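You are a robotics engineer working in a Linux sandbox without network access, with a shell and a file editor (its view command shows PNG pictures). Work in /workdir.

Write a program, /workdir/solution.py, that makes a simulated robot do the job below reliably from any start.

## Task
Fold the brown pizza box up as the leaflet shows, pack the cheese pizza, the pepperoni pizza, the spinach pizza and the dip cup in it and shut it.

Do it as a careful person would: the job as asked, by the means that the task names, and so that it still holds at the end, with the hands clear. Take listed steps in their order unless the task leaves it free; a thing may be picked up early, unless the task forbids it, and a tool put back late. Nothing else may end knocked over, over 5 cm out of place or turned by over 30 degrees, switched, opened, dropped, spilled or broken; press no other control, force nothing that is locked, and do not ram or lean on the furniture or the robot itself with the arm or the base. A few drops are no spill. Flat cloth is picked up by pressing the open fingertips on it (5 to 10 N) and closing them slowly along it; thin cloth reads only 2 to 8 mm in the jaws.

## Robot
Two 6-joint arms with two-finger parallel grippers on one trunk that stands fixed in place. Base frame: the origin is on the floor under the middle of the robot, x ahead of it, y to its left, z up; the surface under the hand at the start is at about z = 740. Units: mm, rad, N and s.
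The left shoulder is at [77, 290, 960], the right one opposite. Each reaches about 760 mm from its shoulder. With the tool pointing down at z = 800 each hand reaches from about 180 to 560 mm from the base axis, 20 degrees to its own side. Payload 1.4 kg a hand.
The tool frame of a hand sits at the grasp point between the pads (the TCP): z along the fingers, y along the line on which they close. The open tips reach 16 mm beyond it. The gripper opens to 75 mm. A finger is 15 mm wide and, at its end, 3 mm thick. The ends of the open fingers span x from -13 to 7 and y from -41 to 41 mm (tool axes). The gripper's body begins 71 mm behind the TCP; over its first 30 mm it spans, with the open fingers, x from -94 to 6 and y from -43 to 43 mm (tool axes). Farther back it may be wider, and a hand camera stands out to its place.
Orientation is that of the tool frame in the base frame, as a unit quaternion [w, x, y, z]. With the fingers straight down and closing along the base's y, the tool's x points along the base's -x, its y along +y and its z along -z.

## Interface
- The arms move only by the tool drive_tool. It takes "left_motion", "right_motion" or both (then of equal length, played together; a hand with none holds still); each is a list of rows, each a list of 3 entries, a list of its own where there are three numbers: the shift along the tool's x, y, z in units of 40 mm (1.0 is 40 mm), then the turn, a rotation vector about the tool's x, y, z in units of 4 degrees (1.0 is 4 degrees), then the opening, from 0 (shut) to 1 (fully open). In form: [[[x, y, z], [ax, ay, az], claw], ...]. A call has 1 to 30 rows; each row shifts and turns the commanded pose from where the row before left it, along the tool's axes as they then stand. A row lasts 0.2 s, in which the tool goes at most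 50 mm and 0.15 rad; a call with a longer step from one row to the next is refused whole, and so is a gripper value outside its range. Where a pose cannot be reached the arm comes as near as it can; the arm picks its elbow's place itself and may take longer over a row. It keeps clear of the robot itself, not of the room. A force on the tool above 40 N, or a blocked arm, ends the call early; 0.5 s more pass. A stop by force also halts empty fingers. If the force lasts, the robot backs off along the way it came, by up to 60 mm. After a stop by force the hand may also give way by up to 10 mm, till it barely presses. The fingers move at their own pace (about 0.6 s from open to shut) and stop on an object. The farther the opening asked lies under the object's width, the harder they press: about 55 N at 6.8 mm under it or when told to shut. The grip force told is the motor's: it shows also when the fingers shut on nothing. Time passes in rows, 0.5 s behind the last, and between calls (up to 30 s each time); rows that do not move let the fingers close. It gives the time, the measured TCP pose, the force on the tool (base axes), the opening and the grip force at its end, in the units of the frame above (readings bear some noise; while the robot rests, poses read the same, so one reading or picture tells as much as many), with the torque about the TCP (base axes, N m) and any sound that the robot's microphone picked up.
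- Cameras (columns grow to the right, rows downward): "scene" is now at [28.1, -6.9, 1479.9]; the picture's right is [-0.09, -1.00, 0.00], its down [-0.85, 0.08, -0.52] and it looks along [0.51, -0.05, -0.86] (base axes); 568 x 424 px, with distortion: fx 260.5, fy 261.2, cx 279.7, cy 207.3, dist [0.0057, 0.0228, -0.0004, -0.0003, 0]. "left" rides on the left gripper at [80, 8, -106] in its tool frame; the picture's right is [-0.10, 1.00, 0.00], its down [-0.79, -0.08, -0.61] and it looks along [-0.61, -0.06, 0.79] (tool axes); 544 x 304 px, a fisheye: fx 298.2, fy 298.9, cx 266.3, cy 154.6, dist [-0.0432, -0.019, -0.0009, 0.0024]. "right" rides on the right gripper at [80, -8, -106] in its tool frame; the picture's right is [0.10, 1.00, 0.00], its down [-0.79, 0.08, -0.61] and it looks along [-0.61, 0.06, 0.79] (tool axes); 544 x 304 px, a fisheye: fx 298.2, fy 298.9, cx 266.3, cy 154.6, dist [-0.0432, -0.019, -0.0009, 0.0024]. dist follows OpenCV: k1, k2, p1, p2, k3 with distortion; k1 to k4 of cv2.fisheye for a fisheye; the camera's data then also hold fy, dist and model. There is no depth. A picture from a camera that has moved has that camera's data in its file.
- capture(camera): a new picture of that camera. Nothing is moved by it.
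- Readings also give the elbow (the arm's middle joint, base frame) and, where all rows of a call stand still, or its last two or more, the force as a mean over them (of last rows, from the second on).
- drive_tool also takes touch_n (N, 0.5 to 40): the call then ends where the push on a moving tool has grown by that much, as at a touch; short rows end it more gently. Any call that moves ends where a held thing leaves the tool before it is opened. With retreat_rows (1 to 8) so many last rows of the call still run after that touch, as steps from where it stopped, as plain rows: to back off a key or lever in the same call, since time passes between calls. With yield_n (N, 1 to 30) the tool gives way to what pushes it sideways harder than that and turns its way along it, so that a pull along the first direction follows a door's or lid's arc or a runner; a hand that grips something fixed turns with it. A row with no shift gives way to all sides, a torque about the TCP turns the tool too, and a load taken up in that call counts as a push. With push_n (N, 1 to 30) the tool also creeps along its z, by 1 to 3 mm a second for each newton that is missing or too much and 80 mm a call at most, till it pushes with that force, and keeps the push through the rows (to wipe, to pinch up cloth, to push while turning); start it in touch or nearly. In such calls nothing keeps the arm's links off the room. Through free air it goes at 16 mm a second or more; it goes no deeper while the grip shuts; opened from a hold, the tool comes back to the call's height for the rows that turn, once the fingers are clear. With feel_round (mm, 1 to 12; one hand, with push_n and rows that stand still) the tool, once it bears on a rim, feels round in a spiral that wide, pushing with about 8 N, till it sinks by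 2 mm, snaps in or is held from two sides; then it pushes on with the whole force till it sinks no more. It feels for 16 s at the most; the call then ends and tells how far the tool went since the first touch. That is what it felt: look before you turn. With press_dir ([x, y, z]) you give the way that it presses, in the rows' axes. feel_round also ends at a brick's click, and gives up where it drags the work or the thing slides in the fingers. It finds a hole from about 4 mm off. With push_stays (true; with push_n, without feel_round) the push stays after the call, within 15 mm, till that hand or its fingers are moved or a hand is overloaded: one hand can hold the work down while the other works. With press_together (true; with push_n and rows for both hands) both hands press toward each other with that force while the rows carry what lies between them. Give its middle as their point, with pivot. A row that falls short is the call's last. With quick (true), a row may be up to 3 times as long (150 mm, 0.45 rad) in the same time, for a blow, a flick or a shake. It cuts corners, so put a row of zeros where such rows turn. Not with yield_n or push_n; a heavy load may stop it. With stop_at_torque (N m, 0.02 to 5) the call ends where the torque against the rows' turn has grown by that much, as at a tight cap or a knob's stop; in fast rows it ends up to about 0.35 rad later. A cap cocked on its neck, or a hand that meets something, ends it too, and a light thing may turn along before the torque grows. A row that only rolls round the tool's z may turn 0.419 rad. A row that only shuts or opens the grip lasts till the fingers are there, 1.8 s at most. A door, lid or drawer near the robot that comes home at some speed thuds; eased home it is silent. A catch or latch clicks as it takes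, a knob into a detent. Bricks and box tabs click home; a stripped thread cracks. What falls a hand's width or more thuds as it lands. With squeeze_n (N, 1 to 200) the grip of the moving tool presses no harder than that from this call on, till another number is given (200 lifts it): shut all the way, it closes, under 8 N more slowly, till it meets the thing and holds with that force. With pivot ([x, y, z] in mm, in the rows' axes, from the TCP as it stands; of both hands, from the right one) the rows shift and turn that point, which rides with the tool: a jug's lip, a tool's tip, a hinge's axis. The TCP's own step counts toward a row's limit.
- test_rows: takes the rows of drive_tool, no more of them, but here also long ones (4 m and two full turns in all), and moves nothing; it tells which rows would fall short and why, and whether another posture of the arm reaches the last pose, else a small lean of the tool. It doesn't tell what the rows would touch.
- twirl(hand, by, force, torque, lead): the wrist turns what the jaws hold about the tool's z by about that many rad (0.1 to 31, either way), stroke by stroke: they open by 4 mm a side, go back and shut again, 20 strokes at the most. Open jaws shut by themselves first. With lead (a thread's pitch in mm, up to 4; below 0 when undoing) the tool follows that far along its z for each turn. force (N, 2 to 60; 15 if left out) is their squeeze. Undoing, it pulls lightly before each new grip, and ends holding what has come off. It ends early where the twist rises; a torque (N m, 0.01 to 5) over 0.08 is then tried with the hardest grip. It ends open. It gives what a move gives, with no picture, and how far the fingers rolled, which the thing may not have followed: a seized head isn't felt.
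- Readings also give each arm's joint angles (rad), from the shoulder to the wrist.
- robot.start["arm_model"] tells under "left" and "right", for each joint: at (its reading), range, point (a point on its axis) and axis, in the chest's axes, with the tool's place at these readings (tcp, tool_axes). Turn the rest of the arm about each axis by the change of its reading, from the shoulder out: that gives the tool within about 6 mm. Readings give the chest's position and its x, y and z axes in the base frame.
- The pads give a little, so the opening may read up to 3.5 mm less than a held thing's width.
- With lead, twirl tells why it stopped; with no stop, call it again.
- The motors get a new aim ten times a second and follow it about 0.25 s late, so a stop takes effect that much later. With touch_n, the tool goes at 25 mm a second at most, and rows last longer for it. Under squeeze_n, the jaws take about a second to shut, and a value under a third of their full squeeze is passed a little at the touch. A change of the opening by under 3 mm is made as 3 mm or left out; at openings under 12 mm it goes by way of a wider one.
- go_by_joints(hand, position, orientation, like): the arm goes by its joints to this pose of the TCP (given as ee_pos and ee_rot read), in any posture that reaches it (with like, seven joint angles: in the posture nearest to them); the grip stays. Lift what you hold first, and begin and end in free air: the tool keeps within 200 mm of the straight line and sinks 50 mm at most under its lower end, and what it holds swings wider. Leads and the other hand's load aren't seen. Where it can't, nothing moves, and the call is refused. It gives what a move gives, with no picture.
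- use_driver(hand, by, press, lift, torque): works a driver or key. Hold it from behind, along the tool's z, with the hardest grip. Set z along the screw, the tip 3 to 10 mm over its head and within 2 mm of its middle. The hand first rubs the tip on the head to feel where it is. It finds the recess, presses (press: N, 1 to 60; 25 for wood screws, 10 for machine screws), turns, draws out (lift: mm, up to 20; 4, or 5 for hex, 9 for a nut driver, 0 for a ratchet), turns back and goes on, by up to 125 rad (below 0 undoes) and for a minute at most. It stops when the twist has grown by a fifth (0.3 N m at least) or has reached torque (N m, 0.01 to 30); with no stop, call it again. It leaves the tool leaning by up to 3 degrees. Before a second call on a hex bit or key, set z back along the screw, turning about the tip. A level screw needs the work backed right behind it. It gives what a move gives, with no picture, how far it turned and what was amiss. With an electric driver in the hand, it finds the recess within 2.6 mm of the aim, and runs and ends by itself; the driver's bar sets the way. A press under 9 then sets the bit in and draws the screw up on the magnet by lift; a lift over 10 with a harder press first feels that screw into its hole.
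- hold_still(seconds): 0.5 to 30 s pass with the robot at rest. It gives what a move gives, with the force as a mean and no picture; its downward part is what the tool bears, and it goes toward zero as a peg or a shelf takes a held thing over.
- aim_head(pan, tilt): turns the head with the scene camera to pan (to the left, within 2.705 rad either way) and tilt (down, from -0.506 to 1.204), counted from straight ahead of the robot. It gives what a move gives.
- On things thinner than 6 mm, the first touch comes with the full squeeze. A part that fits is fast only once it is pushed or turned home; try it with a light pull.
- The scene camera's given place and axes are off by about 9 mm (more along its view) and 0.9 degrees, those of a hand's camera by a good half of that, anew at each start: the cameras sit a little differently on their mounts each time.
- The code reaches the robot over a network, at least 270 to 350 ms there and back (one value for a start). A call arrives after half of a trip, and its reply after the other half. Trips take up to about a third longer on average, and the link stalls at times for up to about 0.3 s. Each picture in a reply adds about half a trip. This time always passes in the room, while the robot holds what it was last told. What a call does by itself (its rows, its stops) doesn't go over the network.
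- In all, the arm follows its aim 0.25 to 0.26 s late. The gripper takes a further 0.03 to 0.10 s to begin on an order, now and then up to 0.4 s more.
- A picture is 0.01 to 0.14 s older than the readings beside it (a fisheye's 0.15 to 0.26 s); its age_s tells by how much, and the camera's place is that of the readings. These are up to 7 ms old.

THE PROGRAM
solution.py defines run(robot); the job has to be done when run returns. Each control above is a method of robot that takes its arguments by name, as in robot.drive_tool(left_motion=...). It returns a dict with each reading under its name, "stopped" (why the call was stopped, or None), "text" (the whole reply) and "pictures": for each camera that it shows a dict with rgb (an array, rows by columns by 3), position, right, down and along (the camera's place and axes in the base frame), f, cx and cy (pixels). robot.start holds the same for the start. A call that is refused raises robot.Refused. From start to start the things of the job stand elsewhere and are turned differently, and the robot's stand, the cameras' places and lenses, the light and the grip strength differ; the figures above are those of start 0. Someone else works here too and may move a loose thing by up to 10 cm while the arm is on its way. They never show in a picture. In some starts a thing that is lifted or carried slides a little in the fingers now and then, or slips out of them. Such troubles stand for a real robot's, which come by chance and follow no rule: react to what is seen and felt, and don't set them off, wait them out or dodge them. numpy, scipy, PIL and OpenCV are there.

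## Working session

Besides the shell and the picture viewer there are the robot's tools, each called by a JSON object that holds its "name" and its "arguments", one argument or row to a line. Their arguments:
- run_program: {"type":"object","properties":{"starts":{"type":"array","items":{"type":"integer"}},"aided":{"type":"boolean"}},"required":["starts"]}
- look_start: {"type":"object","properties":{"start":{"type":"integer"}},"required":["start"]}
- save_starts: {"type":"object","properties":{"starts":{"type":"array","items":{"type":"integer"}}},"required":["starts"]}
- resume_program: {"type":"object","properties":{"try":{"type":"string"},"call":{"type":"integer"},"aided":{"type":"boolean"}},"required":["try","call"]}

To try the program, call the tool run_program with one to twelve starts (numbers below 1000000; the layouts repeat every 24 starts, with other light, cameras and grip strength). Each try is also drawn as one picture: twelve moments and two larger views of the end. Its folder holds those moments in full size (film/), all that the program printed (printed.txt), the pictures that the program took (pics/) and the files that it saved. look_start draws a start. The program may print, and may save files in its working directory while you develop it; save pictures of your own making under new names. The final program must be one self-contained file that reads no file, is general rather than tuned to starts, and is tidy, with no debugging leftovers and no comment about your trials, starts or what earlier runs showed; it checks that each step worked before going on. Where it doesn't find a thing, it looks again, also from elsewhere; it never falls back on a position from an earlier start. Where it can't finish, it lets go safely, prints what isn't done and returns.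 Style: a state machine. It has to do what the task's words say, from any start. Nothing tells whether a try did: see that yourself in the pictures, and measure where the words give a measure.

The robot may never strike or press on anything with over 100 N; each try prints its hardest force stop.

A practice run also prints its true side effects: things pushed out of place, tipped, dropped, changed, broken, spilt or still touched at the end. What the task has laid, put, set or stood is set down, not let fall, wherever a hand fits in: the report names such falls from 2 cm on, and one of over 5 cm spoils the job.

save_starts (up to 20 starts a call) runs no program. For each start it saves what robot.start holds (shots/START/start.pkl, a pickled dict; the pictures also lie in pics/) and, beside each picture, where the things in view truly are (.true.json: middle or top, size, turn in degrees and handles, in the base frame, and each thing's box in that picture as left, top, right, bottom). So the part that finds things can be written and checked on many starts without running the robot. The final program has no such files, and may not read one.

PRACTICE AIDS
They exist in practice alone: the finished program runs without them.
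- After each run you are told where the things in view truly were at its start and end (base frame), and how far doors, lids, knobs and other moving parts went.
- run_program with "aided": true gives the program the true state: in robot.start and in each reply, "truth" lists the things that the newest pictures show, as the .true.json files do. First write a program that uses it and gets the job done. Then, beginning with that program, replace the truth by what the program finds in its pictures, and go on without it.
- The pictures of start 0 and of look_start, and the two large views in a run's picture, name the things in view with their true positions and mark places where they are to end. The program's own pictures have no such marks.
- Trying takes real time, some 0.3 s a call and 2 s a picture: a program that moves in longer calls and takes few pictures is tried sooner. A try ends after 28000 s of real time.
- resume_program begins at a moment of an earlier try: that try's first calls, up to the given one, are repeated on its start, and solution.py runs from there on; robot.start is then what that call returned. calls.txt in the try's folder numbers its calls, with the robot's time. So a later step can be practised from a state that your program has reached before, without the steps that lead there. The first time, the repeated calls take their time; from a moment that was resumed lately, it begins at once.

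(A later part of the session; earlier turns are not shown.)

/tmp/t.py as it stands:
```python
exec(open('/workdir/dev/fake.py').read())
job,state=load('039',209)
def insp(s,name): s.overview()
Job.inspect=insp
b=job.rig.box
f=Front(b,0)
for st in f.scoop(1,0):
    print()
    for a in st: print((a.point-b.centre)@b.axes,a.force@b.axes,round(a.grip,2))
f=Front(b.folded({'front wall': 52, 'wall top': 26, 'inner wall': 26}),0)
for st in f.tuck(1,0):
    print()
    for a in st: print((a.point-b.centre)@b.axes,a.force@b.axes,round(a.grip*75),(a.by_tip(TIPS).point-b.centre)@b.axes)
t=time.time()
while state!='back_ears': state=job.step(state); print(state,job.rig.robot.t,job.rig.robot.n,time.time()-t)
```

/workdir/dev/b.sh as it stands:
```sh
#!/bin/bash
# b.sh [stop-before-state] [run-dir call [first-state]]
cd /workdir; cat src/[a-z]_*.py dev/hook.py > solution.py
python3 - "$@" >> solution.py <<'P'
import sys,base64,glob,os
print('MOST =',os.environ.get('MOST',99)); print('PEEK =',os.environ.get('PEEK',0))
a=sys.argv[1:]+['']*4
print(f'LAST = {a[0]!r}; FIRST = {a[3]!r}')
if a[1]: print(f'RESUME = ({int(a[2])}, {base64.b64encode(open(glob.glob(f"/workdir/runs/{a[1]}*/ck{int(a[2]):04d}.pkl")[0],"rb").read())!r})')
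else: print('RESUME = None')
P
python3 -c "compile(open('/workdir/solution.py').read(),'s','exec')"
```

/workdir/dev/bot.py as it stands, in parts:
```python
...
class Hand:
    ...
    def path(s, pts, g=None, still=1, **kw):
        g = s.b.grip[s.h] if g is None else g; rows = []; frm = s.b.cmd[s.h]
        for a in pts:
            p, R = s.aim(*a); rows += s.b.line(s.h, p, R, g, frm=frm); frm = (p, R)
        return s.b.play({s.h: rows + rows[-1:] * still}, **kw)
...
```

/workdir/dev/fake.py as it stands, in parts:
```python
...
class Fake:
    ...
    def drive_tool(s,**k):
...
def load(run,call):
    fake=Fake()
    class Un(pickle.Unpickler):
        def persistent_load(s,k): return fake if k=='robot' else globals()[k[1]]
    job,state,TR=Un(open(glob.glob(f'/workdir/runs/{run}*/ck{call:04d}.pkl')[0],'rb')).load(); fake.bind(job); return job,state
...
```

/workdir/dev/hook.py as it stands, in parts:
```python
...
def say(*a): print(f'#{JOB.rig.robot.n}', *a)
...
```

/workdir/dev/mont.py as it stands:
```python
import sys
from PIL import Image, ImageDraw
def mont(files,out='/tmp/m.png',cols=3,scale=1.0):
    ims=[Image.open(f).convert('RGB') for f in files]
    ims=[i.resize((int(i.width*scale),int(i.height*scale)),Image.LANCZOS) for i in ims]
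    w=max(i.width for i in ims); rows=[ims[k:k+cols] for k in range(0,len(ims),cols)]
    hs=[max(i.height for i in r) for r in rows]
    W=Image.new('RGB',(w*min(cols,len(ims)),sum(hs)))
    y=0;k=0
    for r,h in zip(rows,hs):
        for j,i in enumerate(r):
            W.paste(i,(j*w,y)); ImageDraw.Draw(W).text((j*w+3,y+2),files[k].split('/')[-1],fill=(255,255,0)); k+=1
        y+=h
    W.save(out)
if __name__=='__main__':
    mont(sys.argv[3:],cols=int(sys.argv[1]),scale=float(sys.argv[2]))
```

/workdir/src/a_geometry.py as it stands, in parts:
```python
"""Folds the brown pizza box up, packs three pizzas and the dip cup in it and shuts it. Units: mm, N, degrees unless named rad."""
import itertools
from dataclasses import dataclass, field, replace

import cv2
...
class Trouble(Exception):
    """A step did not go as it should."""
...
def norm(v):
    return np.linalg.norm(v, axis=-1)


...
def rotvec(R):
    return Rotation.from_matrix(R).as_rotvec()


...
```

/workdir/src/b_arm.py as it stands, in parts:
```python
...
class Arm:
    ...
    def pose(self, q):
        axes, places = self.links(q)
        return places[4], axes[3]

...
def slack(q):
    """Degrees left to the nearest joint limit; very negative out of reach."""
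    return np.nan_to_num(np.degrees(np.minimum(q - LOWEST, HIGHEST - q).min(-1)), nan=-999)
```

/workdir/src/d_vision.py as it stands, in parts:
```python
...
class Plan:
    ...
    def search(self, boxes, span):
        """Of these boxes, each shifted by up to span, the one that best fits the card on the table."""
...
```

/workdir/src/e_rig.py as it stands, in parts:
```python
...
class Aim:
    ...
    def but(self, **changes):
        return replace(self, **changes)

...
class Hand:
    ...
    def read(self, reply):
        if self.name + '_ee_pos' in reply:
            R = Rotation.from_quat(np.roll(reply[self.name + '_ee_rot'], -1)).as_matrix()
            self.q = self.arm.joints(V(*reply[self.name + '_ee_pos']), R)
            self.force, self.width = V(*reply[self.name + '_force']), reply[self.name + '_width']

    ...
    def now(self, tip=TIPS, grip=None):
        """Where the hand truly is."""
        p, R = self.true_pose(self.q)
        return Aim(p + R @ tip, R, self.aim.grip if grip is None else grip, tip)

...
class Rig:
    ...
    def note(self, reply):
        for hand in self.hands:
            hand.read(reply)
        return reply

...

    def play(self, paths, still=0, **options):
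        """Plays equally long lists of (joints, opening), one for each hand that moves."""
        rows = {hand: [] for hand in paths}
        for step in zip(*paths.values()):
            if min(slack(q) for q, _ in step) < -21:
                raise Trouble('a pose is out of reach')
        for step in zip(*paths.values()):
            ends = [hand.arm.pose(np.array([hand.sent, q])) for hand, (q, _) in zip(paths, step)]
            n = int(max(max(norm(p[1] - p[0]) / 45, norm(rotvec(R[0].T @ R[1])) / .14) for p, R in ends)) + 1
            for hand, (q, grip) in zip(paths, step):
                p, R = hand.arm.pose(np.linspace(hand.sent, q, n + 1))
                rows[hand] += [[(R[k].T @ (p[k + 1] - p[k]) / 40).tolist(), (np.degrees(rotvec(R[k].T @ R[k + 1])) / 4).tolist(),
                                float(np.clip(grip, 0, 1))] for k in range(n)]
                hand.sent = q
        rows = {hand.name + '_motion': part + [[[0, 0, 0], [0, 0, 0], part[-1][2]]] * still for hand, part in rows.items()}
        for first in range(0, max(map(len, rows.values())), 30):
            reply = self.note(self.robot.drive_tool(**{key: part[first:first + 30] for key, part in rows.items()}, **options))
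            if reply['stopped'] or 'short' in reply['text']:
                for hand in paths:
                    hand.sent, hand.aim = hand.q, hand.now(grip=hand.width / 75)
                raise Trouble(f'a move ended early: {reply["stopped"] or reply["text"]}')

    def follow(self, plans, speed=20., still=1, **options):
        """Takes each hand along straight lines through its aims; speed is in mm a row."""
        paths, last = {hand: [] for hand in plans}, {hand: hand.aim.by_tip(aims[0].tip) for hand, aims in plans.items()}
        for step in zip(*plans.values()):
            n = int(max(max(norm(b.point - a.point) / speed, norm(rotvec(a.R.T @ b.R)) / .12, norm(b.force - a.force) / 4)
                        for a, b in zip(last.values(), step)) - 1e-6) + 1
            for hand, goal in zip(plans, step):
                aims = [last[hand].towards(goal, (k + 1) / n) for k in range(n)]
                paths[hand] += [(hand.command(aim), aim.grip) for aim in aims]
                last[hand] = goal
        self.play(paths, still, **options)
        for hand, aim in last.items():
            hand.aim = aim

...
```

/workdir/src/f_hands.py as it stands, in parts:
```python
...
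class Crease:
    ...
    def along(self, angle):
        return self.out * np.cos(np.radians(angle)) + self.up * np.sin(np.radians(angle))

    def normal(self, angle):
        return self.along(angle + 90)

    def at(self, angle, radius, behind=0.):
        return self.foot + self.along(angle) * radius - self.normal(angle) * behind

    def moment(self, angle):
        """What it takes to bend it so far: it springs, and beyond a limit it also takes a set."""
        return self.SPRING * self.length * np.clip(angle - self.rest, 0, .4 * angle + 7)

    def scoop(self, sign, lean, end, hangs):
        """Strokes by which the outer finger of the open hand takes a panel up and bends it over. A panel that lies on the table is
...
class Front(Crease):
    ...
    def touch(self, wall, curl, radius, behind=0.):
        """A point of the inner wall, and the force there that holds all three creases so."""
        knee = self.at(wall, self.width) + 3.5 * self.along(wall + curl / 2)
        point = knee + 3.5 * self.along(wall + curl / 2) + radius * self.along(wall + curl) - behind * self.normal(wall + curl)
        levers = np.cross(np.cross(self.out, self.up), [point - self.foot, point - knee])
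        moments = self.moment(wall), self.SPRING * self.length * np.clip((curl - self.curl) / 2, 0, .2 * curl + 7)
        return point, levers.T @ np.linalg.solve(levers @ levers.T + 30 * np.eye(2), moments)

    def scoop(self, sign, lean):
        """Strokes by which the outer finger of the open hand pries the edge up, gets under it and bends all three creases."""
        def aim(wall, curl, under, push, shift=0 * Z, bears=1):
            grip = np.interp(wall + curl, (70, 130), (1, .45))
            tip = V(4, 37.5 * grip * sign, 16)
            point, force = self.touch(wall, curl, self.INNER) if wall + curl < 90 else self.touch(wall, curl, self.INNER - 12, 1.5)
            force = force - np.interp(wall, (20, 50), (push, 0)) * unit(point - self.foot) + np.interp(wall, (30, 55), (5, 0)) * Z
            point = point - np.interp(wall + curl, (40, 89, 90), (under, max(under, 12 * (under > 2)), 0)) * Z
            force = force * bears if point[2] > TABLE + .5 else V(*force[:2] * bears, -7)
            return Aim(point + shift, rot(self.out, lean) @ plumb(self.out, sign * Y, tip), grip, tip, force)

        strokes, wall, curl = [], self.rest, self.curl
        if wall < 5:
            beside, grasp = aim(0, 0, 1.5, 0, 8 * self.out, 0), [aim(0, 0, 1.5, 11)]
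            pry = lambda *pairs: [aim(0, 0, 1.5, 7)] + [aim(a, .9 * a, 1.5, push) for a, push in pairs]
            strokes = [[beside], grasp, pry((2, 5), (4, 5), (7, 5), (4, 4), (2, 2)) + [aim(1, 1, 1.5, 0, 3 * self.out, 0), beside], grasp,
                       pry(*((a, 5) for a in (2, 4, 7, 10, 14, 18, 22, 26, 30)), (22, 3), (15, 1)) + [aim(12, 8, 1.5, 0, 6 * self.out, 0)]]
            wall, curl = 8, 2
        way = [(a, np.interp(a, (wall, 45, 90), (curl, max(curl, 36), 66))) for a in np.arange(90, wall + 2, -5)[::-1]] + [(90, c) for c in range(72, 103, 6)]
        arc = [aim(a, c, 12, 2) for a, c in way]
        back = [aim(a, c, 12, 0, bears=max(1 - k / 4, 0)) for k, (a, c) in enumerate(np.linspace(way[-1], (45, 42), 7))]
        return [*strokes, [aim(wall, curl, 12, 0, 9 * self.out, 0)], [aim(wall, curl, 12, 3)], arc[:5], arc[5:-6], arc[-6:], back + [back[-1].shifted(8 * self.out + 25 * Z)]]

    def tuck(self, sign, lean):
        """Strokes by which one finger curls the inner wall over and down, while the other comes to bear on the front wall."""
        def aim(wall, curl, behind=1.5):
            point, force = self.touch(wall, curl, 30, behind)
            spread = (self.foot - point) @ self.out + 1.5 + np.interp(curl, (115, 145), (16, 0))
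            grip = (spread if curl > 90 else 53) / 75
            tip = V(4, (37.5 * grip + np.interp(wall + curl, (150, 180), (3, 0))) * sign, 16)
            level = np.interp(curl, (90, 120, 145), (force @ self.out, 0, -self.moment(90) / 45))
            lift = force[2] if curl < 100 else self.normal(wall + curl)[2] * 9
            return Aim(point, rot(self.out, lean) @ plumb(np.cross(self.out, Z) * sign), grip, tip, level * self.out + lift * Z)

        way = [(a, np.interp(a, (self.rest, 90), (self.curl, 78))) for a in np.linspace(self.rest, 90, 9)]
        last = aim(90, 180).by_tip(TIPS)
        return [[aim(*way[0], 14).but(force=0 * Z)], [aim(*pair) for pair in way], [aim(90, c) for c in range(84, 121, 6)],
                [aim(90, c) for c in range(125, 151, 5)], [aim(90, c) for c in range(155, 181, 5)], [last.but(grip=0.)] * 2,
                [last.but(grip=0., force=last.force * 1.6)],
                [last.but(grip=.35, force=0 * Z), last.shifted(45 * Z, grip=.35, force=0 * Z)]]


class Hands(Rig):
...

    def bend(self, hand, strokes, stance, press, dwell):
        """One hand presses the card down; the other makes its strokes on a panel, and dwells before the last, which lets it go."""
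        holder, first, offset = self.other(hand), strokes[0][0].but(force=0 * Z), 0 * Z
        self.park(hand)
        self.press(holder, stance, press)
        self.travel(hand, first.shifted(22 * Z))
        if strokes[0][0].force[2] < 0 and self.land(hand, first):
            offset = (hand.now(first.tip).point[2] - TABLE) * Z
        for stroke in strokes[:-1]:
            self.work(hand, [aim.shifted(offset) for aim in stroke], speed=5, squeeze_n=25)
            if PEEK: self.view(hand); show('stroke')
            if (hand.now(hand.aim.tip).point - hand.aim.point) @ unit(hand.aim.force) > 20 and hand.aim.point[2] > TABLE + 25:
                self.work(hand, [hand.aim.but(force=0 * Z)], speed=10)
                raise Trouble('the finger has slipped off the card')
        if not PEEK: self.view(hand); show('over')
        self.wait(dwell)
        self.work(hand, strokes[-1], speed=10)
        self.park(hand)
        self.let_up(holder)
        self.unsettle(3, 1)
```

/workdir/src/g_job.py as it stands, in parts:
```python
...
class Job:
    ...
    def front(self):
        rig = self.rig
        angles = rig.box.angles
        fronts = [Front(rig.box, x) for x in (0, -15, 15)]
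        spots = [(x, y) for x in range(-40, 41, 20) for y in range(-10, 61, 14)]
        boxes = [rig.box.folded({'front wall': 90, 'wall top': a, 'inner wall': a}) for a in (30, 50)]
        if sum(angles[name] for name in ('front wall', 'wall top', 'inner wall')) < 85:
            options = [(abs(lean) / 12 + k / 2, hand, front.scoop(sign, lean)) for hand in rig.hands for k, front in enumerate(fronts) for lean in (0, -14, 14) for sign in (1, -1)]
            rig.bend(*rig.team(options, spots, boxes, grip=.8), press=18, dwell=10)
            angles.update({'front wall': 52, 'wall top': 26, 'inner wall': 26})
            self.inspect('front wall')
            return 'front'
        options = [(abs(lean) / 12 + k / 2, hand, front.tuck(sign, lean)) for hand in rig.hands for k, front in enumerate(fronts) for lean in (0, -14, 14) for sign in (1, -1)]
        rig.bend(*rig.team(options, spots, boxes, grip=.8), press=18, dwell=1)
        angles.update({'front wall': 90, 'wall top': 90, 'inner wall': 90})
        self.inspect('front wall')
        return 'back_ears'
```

View /tmp/m.png

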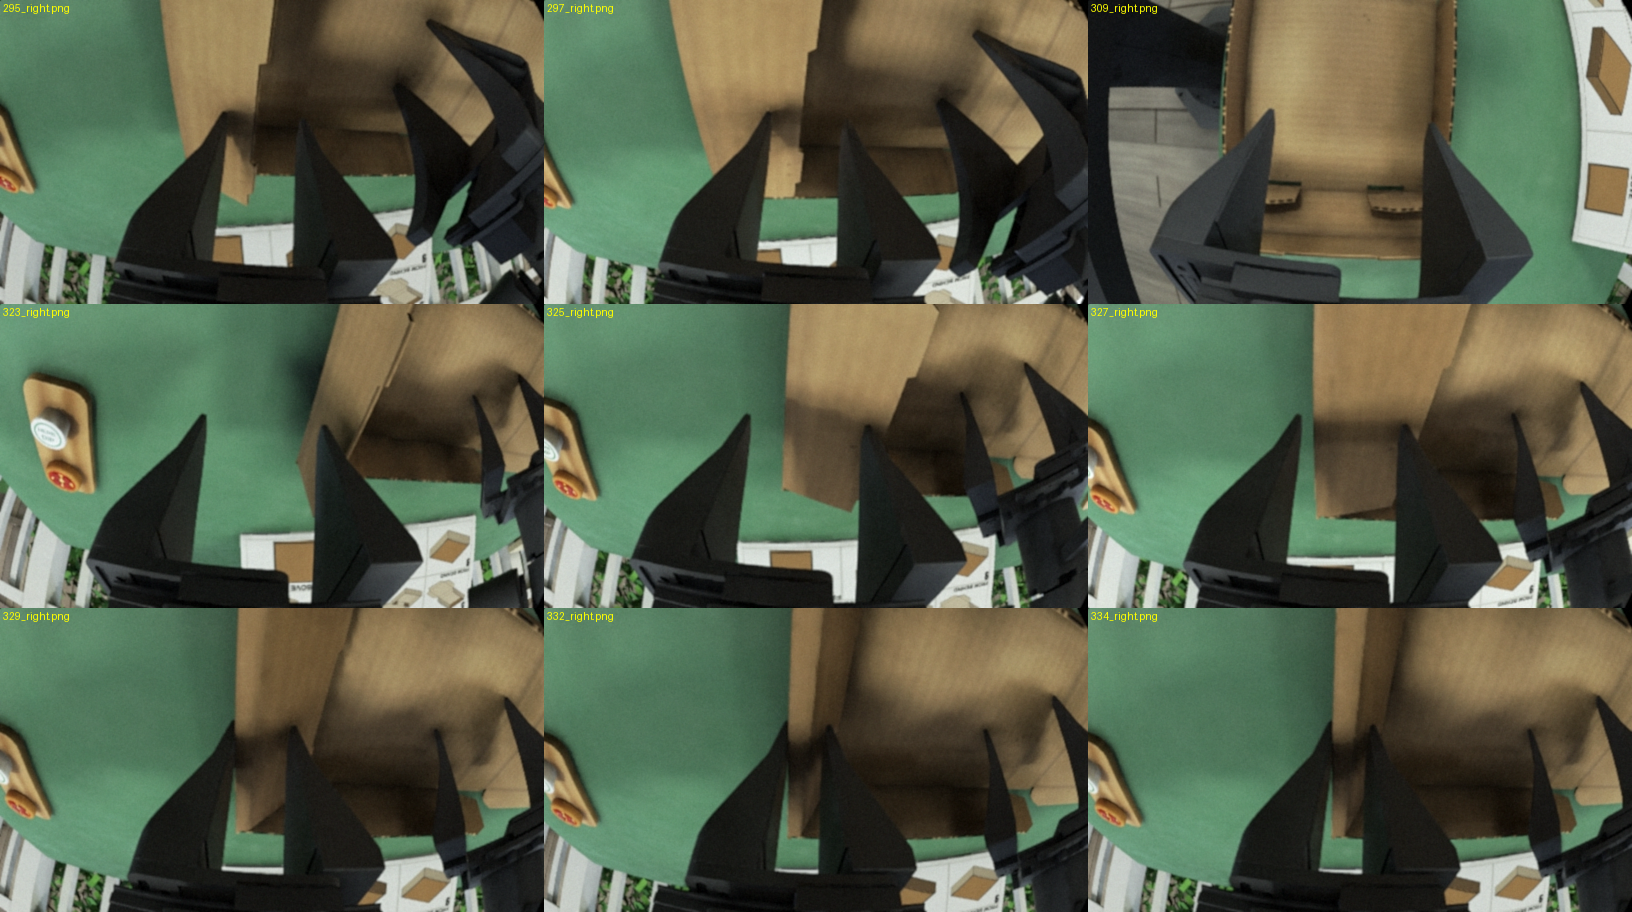

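```bash
cd /workdir; python3 - <<'P'
s=open('src/f_hands.py').read()
old=s[s.index("        knee = self.at(wall, self.width) + 3.5"):s.index("    def scoop(self, sign, lean):")]
new='''        top = 3.5 * self.along(wall + np.clip(curl - 10, curl / 2, 96))
        knee = self.at(wall, self.width) + top
        point = knee + top + radius * self.along(wall + curl) - behind * self.normal(wall + curl)
        levers = np.cross(np.cross(self.out, self.up), [point - self.foot, point - knee])
        moments = self.moment(wall), np.interp(curl - self.curl, (0, 24, 100), (0, 170, 250))
        return point, levers.T @ np.linalg.solve(levers @ levers.T + 30 * np.eye(2), moments)

'''
s=s.replace(old,new)
s=s.replace("point, force = self.touch(wall, curl, 30, behind)","point, force = self.touch(wall, curl, 32, behind)")
s=s.replace("lift = force[2] if curl < 100 else self.normal(wall + curl)[2] * 9","lift = force[2] if curl < 100 else -np.interp(curl, (125, 145, 165, 180), (8, 17, 15, 8))")
s=s.replace("(force @ self.out, 0, -self.moment(90) / 45))","(force @ self.out, -1, -5))")
s=s.replace("[last.but(grip=0., force=last.force * 1.6)],","[last.but(grip=0., force=-10 * self.out - 5 * Z)],")
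s=s.replace("def bend(self, hand, strokes, stance, press, dwell):","def bend(self, hand, strokes, stance, press, dwell, squeeze=25):").replace("speed=5, squeeze_n=25)","speed=5, squeeze_n=squeeze)")
open('src/f_hands.py','w').write(s)
s=open('src/g_job.py').read()
s=s.replace("press=18, dwell=1)","press=18, dwell=1, squeeze=45)").replace("angles.update({'front wall': 52, 'wall top': 26, 'inner wall': 26})","angles.update({'front wall': 52, 'wall top': 47, 'inner wall': 2})")
open('src/g_job.py','w').write(s)
P
python3 /tmp/t.py | tail -42; PEEK=1 MOST=1 dev/b.sh back_ears 042 257
```

```text
[   0.  -110.8   78.6] [ 0.   0.5 -0.4] 53 [   1.9 -140.3   79.1]
[  -0.  -102.4   78.6] [ 0.   1.  -0.8] 53 [   1.9 -131.9   79.1]
[ -0.  -94.1  77.7] [ 0.   1.4 -1.4] 53 [   1.9 -123.6   78.2]
[  0.  -86.1  75.8] [-0.   1.6 -2. ] 53 [   1.9 -115.6   76.3]
[ -0.  -78.5  73. ] [ 0.   1.8 -2.6] 53 [   1.9 -108.    73.5]
[ -0.  -71.4  69.4] [-0.   1.9 -3.3] 53 [   1.9 -100.7   69.9]
[  0.  -64.9  65.1] [ 0.   1.9 -4. ] 53 [  1.9 -93.4  65.6]
[ -0.  -59.1  60.1] [ 0.   2.  -4.4] 53 [  1.9 -86.8  60.6]

[ -0.  -58.2  56.2] [-0.   1.9 -4.7] 53 [  1.9 -85.3  56.7]
[ -0.  -57.7  52.1] [ 0.   1.7 -5. ] 53 [  1.9 -84.2  52.6]
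[  0.  -57.6  48. ] [-0.   1.4 -5.4] 56 [  1.9 -85.9  48.5]
[ -0. -58.  44.] [ 0.   1.2 -8. ] 56 [  1.9 -86.   44.5]
[ -0.  -58.7  40.2] [ 0.   1.1 -8. ] 55 [  1.9 -86.4  40.7]
[ -0.  -59.8  37. ] [-0.  1. -8.] 54 [  1.9 -86.9  37.5]
[ -0.  -61.2  34. ] [-0.  1. -8.] 50 [  1.9 -86.3  34.5]

[ -0.  -62.6  31.5] [ 0.   1.8 -8. ] 46 [  1.9 -85.7  32. ]
[ -0.  -64.2  29.2] [ -0.    2.6 -10.2] 42 [  1.9 -85.1  29.7]
[ -0.  -66.   27.1] [  0.    3.4 -12.5] 37 [  1.9 -84.7  27.6]
[ -0.  -67.9  25.1] [  0.    4.2 -14.8] 33 [  1.9 -84.3  25.6]
[ -0.  -70.1  23.3] [  0.   5. -17.] 28 [  1.9 -84.1  23.8]
[ -0.  -72.3  21.7] [  0.    5.  -16.5] 26 [  1.9 -85.2  22.2]

[ -0.  -74.8  20.3] [  0.   5. -16.] 23 [  1.9 -86.4  20.8]
[ -0.  -77.3  19.1] [  0.    5.  -15.5] 21 [  1.9 -87.7  19.6]
[ -0.  -79.9  18.1] [  0.   5. -15.] 18 [  1.9 -89.   18.6]
[ -0.  -82.6  17.4] [  0.    5.  -12.7] 15 [  1.9 -90.4  17.9]
[ -0.  -85.4  16.9] [  0.    5.  -10.3] 13 [  1.9 -91.7  17.4]
[ -0.  -88.1  16.7] [ 0.  5. -8.] 10 [  1.9 -93.1  17.2]

[  1.9 -93.1  17.2] [ 0.  5. -8.] 0 [  1.9 -93.1  17.2]
[  1.9 -93.1  17.2] [ 0.  5. -8.] 0 [  1.9 -93.1  17.2]

[  1.9 -93.1  17.2] [ 0. 10. -5.] 0 [  1.9 -93.1  17.2]

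[  1.9 -93.1  17.2] [0. 0. 0.] 26 [  1.9 -93.1  17.2]
[  1.9 -93.1  62.2] [0. 0. 0.] 26 [  1.9 -93.1  62.2]
team 3.3 right [  -0.  -203.7    0. ] [0.25, 0.2, -0.95] holder [-0. 60.  3.] [-0.0, -0.7, -0.72]
front 80.64999999999999 26 3.3460752964019775
team 1.3 right [  -0.  -133.6   80.3] [0.24, 0.01, -0.97] holder [-0. 60.  3.] [-0.01, -0.01, -1.0]
back_ears 131.60000000000002 46 4.322446346282959
```

{"name": "resume_program", "arguments": {
  "try": "042_start4",
  "call": 257,
  "aided": true
}}

```text
start 4: the program ran to its end; ended at 714 s after 17 calls; force stops 0; side effects: pizza box is still touched; pizza box front is still touched; pizza box inner is still touched; picture: runs/043_start4/film.png
truly, at the start (base frame, mm): brown pizza box middle [466.0, -72.0, 741.0], turned 5.0 degrees; cheese pizza middle [469.0, 381.0, 760.0], turned -53.0 degrees; brown pizza box inside top [466.0, -70.0, 743.0], turned 5.0 degrees; pepperoni pizza middle [594.0, -483.0, 760.0], turned 113.0 degrees; spinach pizza middle [548.0, 441.0, 760.0], turned 27.0 degrees; dip cup middle [498.0, -454.0, 762.0], turned 73.0 degrees; brown pizza box left front ear middle [362.0, -204.0, 741.0], turned to -0.0 degrees (shut 90.0, open 0.0); brown pizza box left side middle [351.0, -82.0, 741.0], turned to 0.0 degrees (shut 90.0, open 0.0); brown pizza box front wall middle [477.0, -192.0, 741.0], turned to -0.0 degrees (shut 90.0, open 0.0); brown pizza box wall top middle [479.0, -219.0, 741.0], turned to -0.0 degrees (shut 90.0, open 0.0); brown pizza box inner wall middle [482.0, -246.0, 741.0], turned to 0.0 degrees (shut 90.0, open 0.0); brown pizza box left back ear middle [340.0, 37.0, 741.0], turned to 0.0 degrees (shut 90.0, open 0.0); brown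 pizza box right front ear middle [592.0, -183.0, 741.0], turned to -0.0 degrees (shut 90.0, open 0.0); brown pizza box back wall middle [454.0, 49.0, 741.0], turned to -0.0 degrees (shut 90.0, open 0.0); brown pizza box right side middle [581.0, -61.0, 741.0], turned to 0.0 degrees (shut 90.0, open 0.0); brown pizza box lid flap middle [433.0, 274.0, 741.0], turned to 0.0 degrees (shut 90.0, open 0.0)
truly, at the end (base frame, mm): brown pizza box middle [399.0, -89.0, 741.0], turned 2.0 degrees; cheese pizza middle [469.0, 381.0, 760.0], turned -53.0 degrees; brown pizza box inside top [399.0, -88.0, 743.0], turned 2.0 degrees; pepperoni pizza middle [594.0, -483.0, 760.0], turned 113.0 degrees; spinach pizza middle [548.0, 441.0, 760.0], turned 27.0 degrees; dip cup middle [498.0, -454.0, 762.0], turned 73.0 degrees; brown pizza box wall top middle [402.0, -182.0, 789.0], turned to 97.8 degrees (shut 90.0, open 0.0); brown pizza box inner wall middle [402.0, -166.0, 769.0], turned to 49.3 degrees (shut 90.0, open 0.0); brown pizza box front wall middle [402.0, -186.0, 766.0], turned to 90.0 degrees (shut 90.0, open 0.0); brown pizza box left front ear middle [340.0, -185.0, 766.0], turned to 89.6 degrees (shut 90.0, open 0.0); brown pizza box back wall middle [395.0, 31.0, 742.0], turned to 0.0 degrees (shut 90.0, open 0.0); brown pizza box right front ear middle [464.0, -181.0, 766.0], turned to 89.6 degrees (shut 90.0, open 0.0); brown pizza box left side middle [307.0, -93.0, 766.0], turned to 90.0 degrees (shut 90.0, open 0.0); brown pizza box right side middle [490.0, -86.0, 766.0], turned to 90.0 degrees (shut 90.0, open 0.0); brown pizza box left back ear middle [297.0, 27.0, 765.0], turned to -13.3 degrees (shut 90.0, open 0.0); brown pizza box right back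 ear middle [493.0, 33.0, 765.0], turned to -14.9 degrees (shut 90.0, open 0.0)
truly, parts that move: brown pizza box left front ear turns from 90 (shut) to 0 (open) degrees: -0 at the start, -0 to 91.8 on the way, 89.6 at the end; brown pizza box left side turns from 90 (shut) to 0 (open) degrees: 0 at the start, 0 to 90 on the way, 90 at the end; brown pizza box front wall turns from 90 (shut) to 0 (open) degrees: -0 at the start, -0 to 90.6 on the way, 90 at the end; brown pizza box wall top turns from 90 (shut) to 0 (open) degrees: -0 at the start, -0 to 97.8 on the way, 97.8 at the end; brown pizza box inner wall turns from 90 (shut) to 0 (open) degrees: 0 at the start, 0 to 49.3 on the way, 49.3 at the end; brown pizza box left back ear turns from 90 (shut) to 0 (open) degrees: 0 at the start, -13.3 to 0 on the way, -13.3 at the end; brown pizza box right front ear turns from 90 (shut) to 0 (open) degrees: -0 at the start, -0 to 91.9 on the way, 89.6 at the end; brown pizza box back wall turns from 90 (shut) to 0 (open) degrees: -0 at the start, -0 to -0 on the way, 0 at the end
#257 team 1.3 right [   0.  -134.2   80.2] [0.24, 0.01, -0.97] holder [-0. 60.  3.] [-0.01, -0.01, -1.0]
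#269 stroke TRUE [399. -90.   2.] 0 {'wall top': 47, 'front wall': 52, 'near front ear': 90, 'far front ear': 86, 'near side': 88, 'near back ear': -13, 'far side': 88, 'far back ear': -15}
#271 stroke TRUE [399. -89.   2.] 0 {'inner wall': 5, 'wall top': 68, 'front wall': 91, 'near front ear': 92, 'far front ear': 92}
#273 stroke TRUE [399. -89.   2.] 0 {'inner wall': 13, 'wall top': 97, 'front wall': 89, 'near front ear': 90, 'far front ear': 90, 'near side': 90, 'far side': 90}
Traceback (most recent call last):
  File "solution.py", line 1289, in follow_hook
    try: _follow(self, plans, *a, **k)
         ~~~~~~~^^^^^^^^^^^^^^^^^^^^^^
  File "solution.py", line 629, in follow
    self.play(paths, still, **options)
    ~~~~~~~~~^^^^^^^^^^^^^^^^^^^^^^^^^
  File "solution.py", line 617, in play
    raise Trouble(f'a move ended early: {reply["stopped"] or reply["text"]}')
<run_path>.Trouble: a move ended early: stopped in row 7 (right hand): the held thing left the tool; the commanded pose is now the measured one
```

```bash
cd /workdir; tail -6 runs/043_start4/detail.txt | cut -c1-200; tail -3 runs/043_start4/calls.txt | cut -c1-600; grep -h -o "stopped[^\"]*" -r runs/*/printed.txt runs/*/calls.txt | cut -c1-260 | sed -E 's/[0-9]+/N/g' | sort | uniq -c | sort -rn | head
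```

```text
#270 bend r aim [  0.1 -59.2  60.1] off [-1.7 -0.8  1. ] f [ 0.   1.9 -4.5] load [ 1.   3.  -8.8] F [-4.  -3.2  2.5] w 54.6
#270 bend l aim [ 0.1 60.  -0.1] off [-3.  -0.9 -0.3] f [ -0.   -1.2 -18. ] load [  1.2  -0.4 -15.1] F [-0.7  3.  16.5] w 60.2
#272 bend r aim [  0.1 -61.3  34. ] off [-1.7 -1.   1.4] f [ 0.  1. -8.] load [  1.3   2.4 -14.9] F [-0.1 -0.2  6.7] w 50.3
#272 bend l aim [ 0.1 60.  -0.1] off [-3.2 -1.  -0.2] f [ -0.   -0.6 -18. ] load [  1.2   0.4 -15. ] F [-1.5  2.1 15.6] w 60.2
#274 bend r aim [ -0.7 -88.1  22.3] off [0. 0. 0.] f [0. 0. 0.] load [0. 0. 0.] F [-0.4 -1.3  3.8] w 25.7
#274 bend l aim [-2.4 57.7  2.1] off [0. 0. 0.] f [0. 0. 0.] load [0. 0. 0.] F [-1.6  1.9  4.4] w 60.4
272 710.6 s drive_tool
273 711.0 s capture
274 713.9 s drive_tool
      5 stopped
      4 stopped in row N (right hand): the force on the tool passed its limit at N N (the readings are from after the stop); the commanded pose is now the measured one']
      2 stopped in row N (right hand): the force on the tool passed its limit at N N (the readings are from after the stop); the commanded pose is now the measured one
      2 stopped in row N (left hand): the force on the tool passed its limit at N N (the readings are from after the stop); the commanded pose is now the measured one
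      1 stopped': None, 'text': 'right hand would fall short: row N (row N: joint N at its end (N is at the shoulder); short by N.N mm and N.N rad; no clear posture reaches the last pose from here)', 'right hand would fall short': 'row N (row N: joint N at its end (
      1 stopped', 'text', 'clock', 'left_ee_pos', 'left_ee_rot', 'left_force', 'left_moment', 'left_width', 'left_finger_force', 'left_joint angles', 'left_elbow', 'right_ee_pos', 'right_ee_rot', 'right_force', 'right_moment', 'right_width', 'right_finger_force', 'rig
      1 stopped in row N (right hand): the held thing left the tool; the commanded pose is now the measured one
```

```bash
cd /workdir; python3 - <<'P'
s=open('src/e_rig.py').read()
old=s[s.index("    def play(self"):s.index("    def follow(self")]
new='''    def play(self, paths, still=0, carries=False, **options):
        """Plays equally long lists of (joints, opening), one for each hand that moves. The robot stops where card that lay
        between the fingers leaves them; that matters only to a hand that carries."""
        if min(slack(q) for path in paths.values() for q, _ in path) < -21:
            raise Trouble('a pose is out of reach')
        rows, steps = {hand: [] for hand in paths}, []
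        for index, step in enumerate(zip(*(path + path[-1:] * still for path in paths.values()))):
            ends = [hand.arm.pose(np.array([hand.sent, q])) for hand, (q, _) in zip(paths, step)]
            n = int(max(max(norm(p[1] - p[0]) / 45, norm(rotvec(R[0].T @ R[1])) / .14) for p, R in ends)) + 1
            steps += [index] * n
            for hand, (q, grip) in zip(paths, step):
                p, R = hand.arm.pose(np.linspace(hand.sent, q, n + 1))
                rows[hand] += [[(R[k].T @ (p[k + 1] - p[k]) / 40).round(9).tolist(), (np.degrees(rotvec(R[k].T @ R[k + 1])) / 4).round(9).tolist(),
                                float(np.clip(grip, 0, 1))] for k in range(n)]
                hand.sent = q
        for first in range(0, len(steps), 30):
            reply = self.note(self.robot.drive_tool(**{hand.name + '_motion': part[first:first + 30] for hand, part in rows.items()}, **options))
            if reply['stopped'] or 'short' in reply['text']:
                for hand in paths:
                    hand.sent, hand.aim = hand.q, hand.now(grip=hand.width / 75)
                row = re.search(r'row (\\d+).*held thing', reply['stopped'] or '')
                if carries or not row:
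                    raise Trouble(f'a move ended early: {reply["stopped"] or reply["text"]}')
                say('goes on after', reply['stopped'])
                rest = {hand: path[min(steps[first + int(row[1]) - 1], len(path) - 1):] for hand, path in paths.items()}
                return self.play(rest, still, **options)

'''
s=s.replace(old,new)
open('src/e_rig.py','w').write(s)
s=open('src/a_geometry.py').read()
s=s.replace("import itertools\n","import itertools\nimport re\n")
open('src/a_geometry.py','w').write(s)
P
python3 /tmp/t.py | tail -2; PEEK=1 MOST=1 dev/b.sh back_ears 042 257
```

```text
team 1.3 right [  -0.  -133.6   80.3] [0.24, 0.01, -0.97] holder [-0. 60.  3.] [-0.01, -0.01, -1.0]
back_ears 129.10000000000002 44 4.906005144119263
```

{"name": "resume_program", "arguments": {
  "try": "042_start4",
  "call": 257,
  "aided": true
}}

```text
start 4: the program ran to its end; ended at 764 s after 40 calls; force stops 0; side effects: none; picture: runs/044_start4/film.png
truly, at the start (base frame, mm): brown pizza box middle [466.0, -72.0, 741.0], turned 5.0 degrees; cheese pizza middle [469.0, 381.0, 760.0], turned -53.0 degrees; brown pizza box inside top [466.0, -70.0, 743.0], turned 5.0 degrees; pepperoni pizza middle [594.0, -483.0, 760.0], turned 113.0 degrees; spinach pizza middle [548.0, 441.0, 760.0], turned 27.0 degrees; dip cup middle [498.0, -454.0, 762.0], turned 73.0 degrees; brown pizza box left front ear middle [362.0, -204.0, 741.0], turned to -0.0 degrees (shut 90.0, open 0.0); brown pizza box left side middle [351.0, -82.0, 741.0], turned to 0.0 degrees (shut 90.0, open 0.0); brown pizza box front wall middle [477.0, -192.0, 741.0], turned to -0.0 degrees (shut 90.0, open 0.0); brown pizza box wall top middle [479.0, -219.0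, 741.0], turned to -0.0 degrees (shut 90.0, open 0.0); brown pizza box inner wall middle [482.0, -246.0, 741.0], turned to 0.0 degrees (shut 90.0, open 0.0); brown pizza box left back ear middle [340.0, 37.0, 741.0], turned to 0.0 degrees (shut 90.0, open 0.0); brown pizza box right front ear middle [592.0, -183.0, 741.0], turned to -0.0 degrees (shut 90.0, open 0.0); brown pizza box back wall middle [454.0, 49.0, 741.0], turned to -0.0 degrees (shut 90.0, open 0.0); brown pizza box right side middle [581.0, -61.0, 741.0], turned to 0.0 degrees (shut 90.0, open 0.0); brown pizza box lid flap middle [433.0, 274.0, 741.0], turned to 0.0 degrees (shut 90.0, open 0.0)
truly, at the end (base frame, mm): brown pizza box middle [398.0, -89.0, 741.0], turned 2.0 degrees; cheese pizza middle [469.0, 381.0, 760.0], turned -53.0 degrees; brown pizza box inside top [398.0, -87.0, 743.0], turned 2.0 degrees; pepperoni pizza middle [594.0, -483.0, 760.0], turned 113.0 degrees; spinach pizza middle [548.0, 441.0, 760.0], turned 27.0 degrees; dip cup middle [498.0, -454.0, 762.0], turned 73.0 degrees; serving board middle [508.0, 411.0, 746.0], turned -53.0 degrees; serving board middle [546.0, -468.0, 746.0], turned 73.0 degrees; brown pizza box lid flap middle [385.0, 258.0, 742.0], turned to 0.0 degrees (shut 90.0, open 0.0); brown pizza box wall top middle [403.0, -214.0, 783.0], turned to 56.6 degrees (shut 90.0, open 0.0); brown pizza box inner wall middle [402.0, -191.0, 796.0], turned to 46.8 degrees (shut 90.0, open 0.0); brown pizza box front wall middle [403.0, -200.0, 761.0], turned to 52.3 degrees (shut 90.0, open 0.0); brown pizza box left front ear middle [339.0, -185.0, 767.0], turned to 89.3 degrees (shut 90.0, open 0.0); brown pizza box right front ear middle [465.0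, -182.0, 766.0], turned to 86.2 degrees (shut 90.0, open 0.0)
truly, parts that move: brown pizza box left front ear turns from 90 (shut) to 0 (open) degrees: -0 at the start, -0 to 91.8 on the way, 89.3 at the end; brown pizza box left side turns from 90 (shut) to 0 (open) degrees: 0 at the start, 0 to 90 on the way, 87.6 at the end; brown pizza box front wall turns from 90 (shut) to 0 (open) degrees: -0 at the start, -0 to 90.6 on the way, 52.3 at the end; brown pizza box wall top turns from 90 (shut) to 0 (open) degrees: -0 at the start, -0 to 97.9 on the way, 56.6 at the end; brown pizza box inner wall turns from 90 (shut) to 0 (open) degrees: 0 at the start, 0 to 83.3 on the way, 46.8 at the end; brown pizza box left back ear turns from 90 (shut) to 0 (open) degrees: 0 at the start, -13.3 to 0 on the way, -13.3 at the end; brown pizza box right front ear turns from 90 (shut) to 0 (open) degrees: -0 at the start, -0 to 91.9 on the way, 86.2 at the end; brown pizza box back wall turns from 90 (shut) to 0 (open) degrees: -0 at the start, -0 to -0 on the way, 0 at the end
#257 team 1.3 right [   0.  -134.2   80.2] [0.24, 0.01, -0.97] holder [-0. 60.  3.] [-0.01, -0.01, -1.0]
#270 stroke TRUE [399. -90.   2.] 0 {'wall top': 47, 'front wall': 52, 'near front ear': 90, 'far front ear': 86, 'near side': 88, 'near back ear': -13, 'far side': 88, 'far back ear': -15}
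#272 stroke TRUE [399. -89.   2.] 0 {'inner wall': 5, 'wall top': 68, 'front wall': 91, 'near front ear': 92, 'far front ear': 92}
#274 stroke TRUE [399. -89.   2.] 0 {'inner wall': 12, 'wall top': 97, 'front wall': 89, 'near front ear': 90, 'far front ear': 90, 'near side': 90, 'far side': 90}
#275 goes on after stopped in row 7 (right hand): the held thing left the tool; the commanded pose is now the measured one
#277 stroke TRUE [399. -89.   2.] 0 {'inner wall': 52}
#279 stroke TRUE [399. -89.   2.] 0 {'inner wall': 77, 'wall top': 85}
#281 stroke TRUE [399. -89.   2.] 0 {'inner wall': 79}
#283 stroke TRUE [399. -89.   2.] 0 {'inner wall': 82, 'wall top': 82}
#291 rest TRUE [398. -89.   2.] 0 {'inner wall': 47, 'wall top': 57, 'front wall': 52, 'far front ear': 86, 'near side': 88, 'far side': 88}
#295 rest TRUE [398. -89.   2.] 0 {}
#297 == next back_ears t=763.0
```

```bash
cd /workdir; grep ' r aim' runs/044_start4/detail.txt | cut -c1-200 | tail -9; python3 - <<'P'
import pickle,glob
for f in sorted(glob.glob('/workdir/runs/044_start4/view*.pkl'))[2:7]:
    d=pickle.load(open(f,'rb')); print(f[-8:],{k:v for k,v in d['true'].items() if 'back' not in k and 'wing' not in k})
P
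python3 dev/mont.py 2 1.5 $(ls runs/044_start4/pics/*right.png | tail -5 | head -4)
```

```text
#269 bend r aim [   0.1 -134.3   80.2] off [-0.9  1.2  2.9] f [0. 0. 0.] load [ 1.4  0.9 -7.6] F [ 1.  -1.2  1.3] w 54.6
#271 bend r aim [  0.1 -59.2  60.1] off [-1.  -0.8  1.2] f [ 0.   1.9 -4.5] load [ 1.1  3.  -8.7] F [-3.2 -3.1  2.2] w 54.6
#273 bend r aim [  0.1 -61.3  34. ] off [-1.9  0.4  2. ] f [ 0.  1. -8.] load [  1.3   1.6 -12.7] F [ 0.1 -1.2  5.8] w 50.5
#276 bend r aim [  0.1 -72.4  21.7] off [-3.4 -1.8 -2.7] f [  0.    5.  -16.5] load [-0.4  4.5 -9.1] F [ 0.5 -4.6  9.6] w 24.8
#278 bend r aim [  0.1 -88.2  16.7] off [-3.3  2.4  1.6] f [ 0.  5. -8.] load [  1.7   4.4 -13.2] F [-2.1 -4.8 15.1] w 17.5
#280 bend r aim [  2.  -93.2  17.2] off [-3.4  2.5  1.6] f [ 0.  5. -8.] load [  1.8   4.3 -13.5] F [ 0.  -5.3 15.1] w 17.3
#282 bend r aim [  2.  -93.2  17.2] off [-3.1  4.2  2.2] f [ 0. 10. -5.] load [  1.9   8.8 -11.5] F [ 2.2 -8.4 11.2] w 17.0
#285 bend r aim [  2.  -93.2  62.2] off [ 1.1 -0.3 -2.3] f [0. 0. 0.] load [-1.5 -0.3  6.9] F [ 1.3  1.2 -2.7] w 27.4
#294 look_from r aim [  6.9 -20.8 135.3] off [-1.2 -2.  -2.1] f [0. 0. 0.] load [ 1.   1.8 -0.4] F [ 4.4 -0.4  0. ] w 75.0
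0274.pkl {'flap': 0.0, 'inner wall': 12.5, 'wall top': 97.3, 'front wall': 89.2, 'near front ear': 89.9, 'far front ear': 89.9, 'near side': 90.0, 'far side': 90.0, 'lid': -0.0}
0277.pkl {'flap': 0.0, 'inner wall': 52.2, 'wall top': 97.8, 'front wall': 90.5, 'near front ear': 90.0, 'far front ear': 90.0, 'near side': 90.0, 'far side': 90.0, 'lid': -0.0}
0279.pkl {'flap': 0.0, 'inner wall': 77.1, 'wall top': 85.4, 'front wall': 89.8, 'near front ear': 89.6, 'far front ear': 89.6, 'near side': 89.0, 'far side': 89.1, 'lid': -0.0}
0281.pkl {'flap': 0.0, 'inner wall': 78.9, 'wall top': 84.2, 'front wall': 89.9, 'near front ear': 89.6, 'far front ear': 89.6, 'near side': 89.0, 'far side': 89.1, 'lid': -0.0}
0283.pkl {'flap': 0.0, 'inner wall': 81.8, 'wall top': 81.8, 'front wall': 90.4, 'near front ear': 89.9, 'far front ear': 89.9, 'near side': 89.0, 'far side': 89.1, 'lid': -0.0}
```

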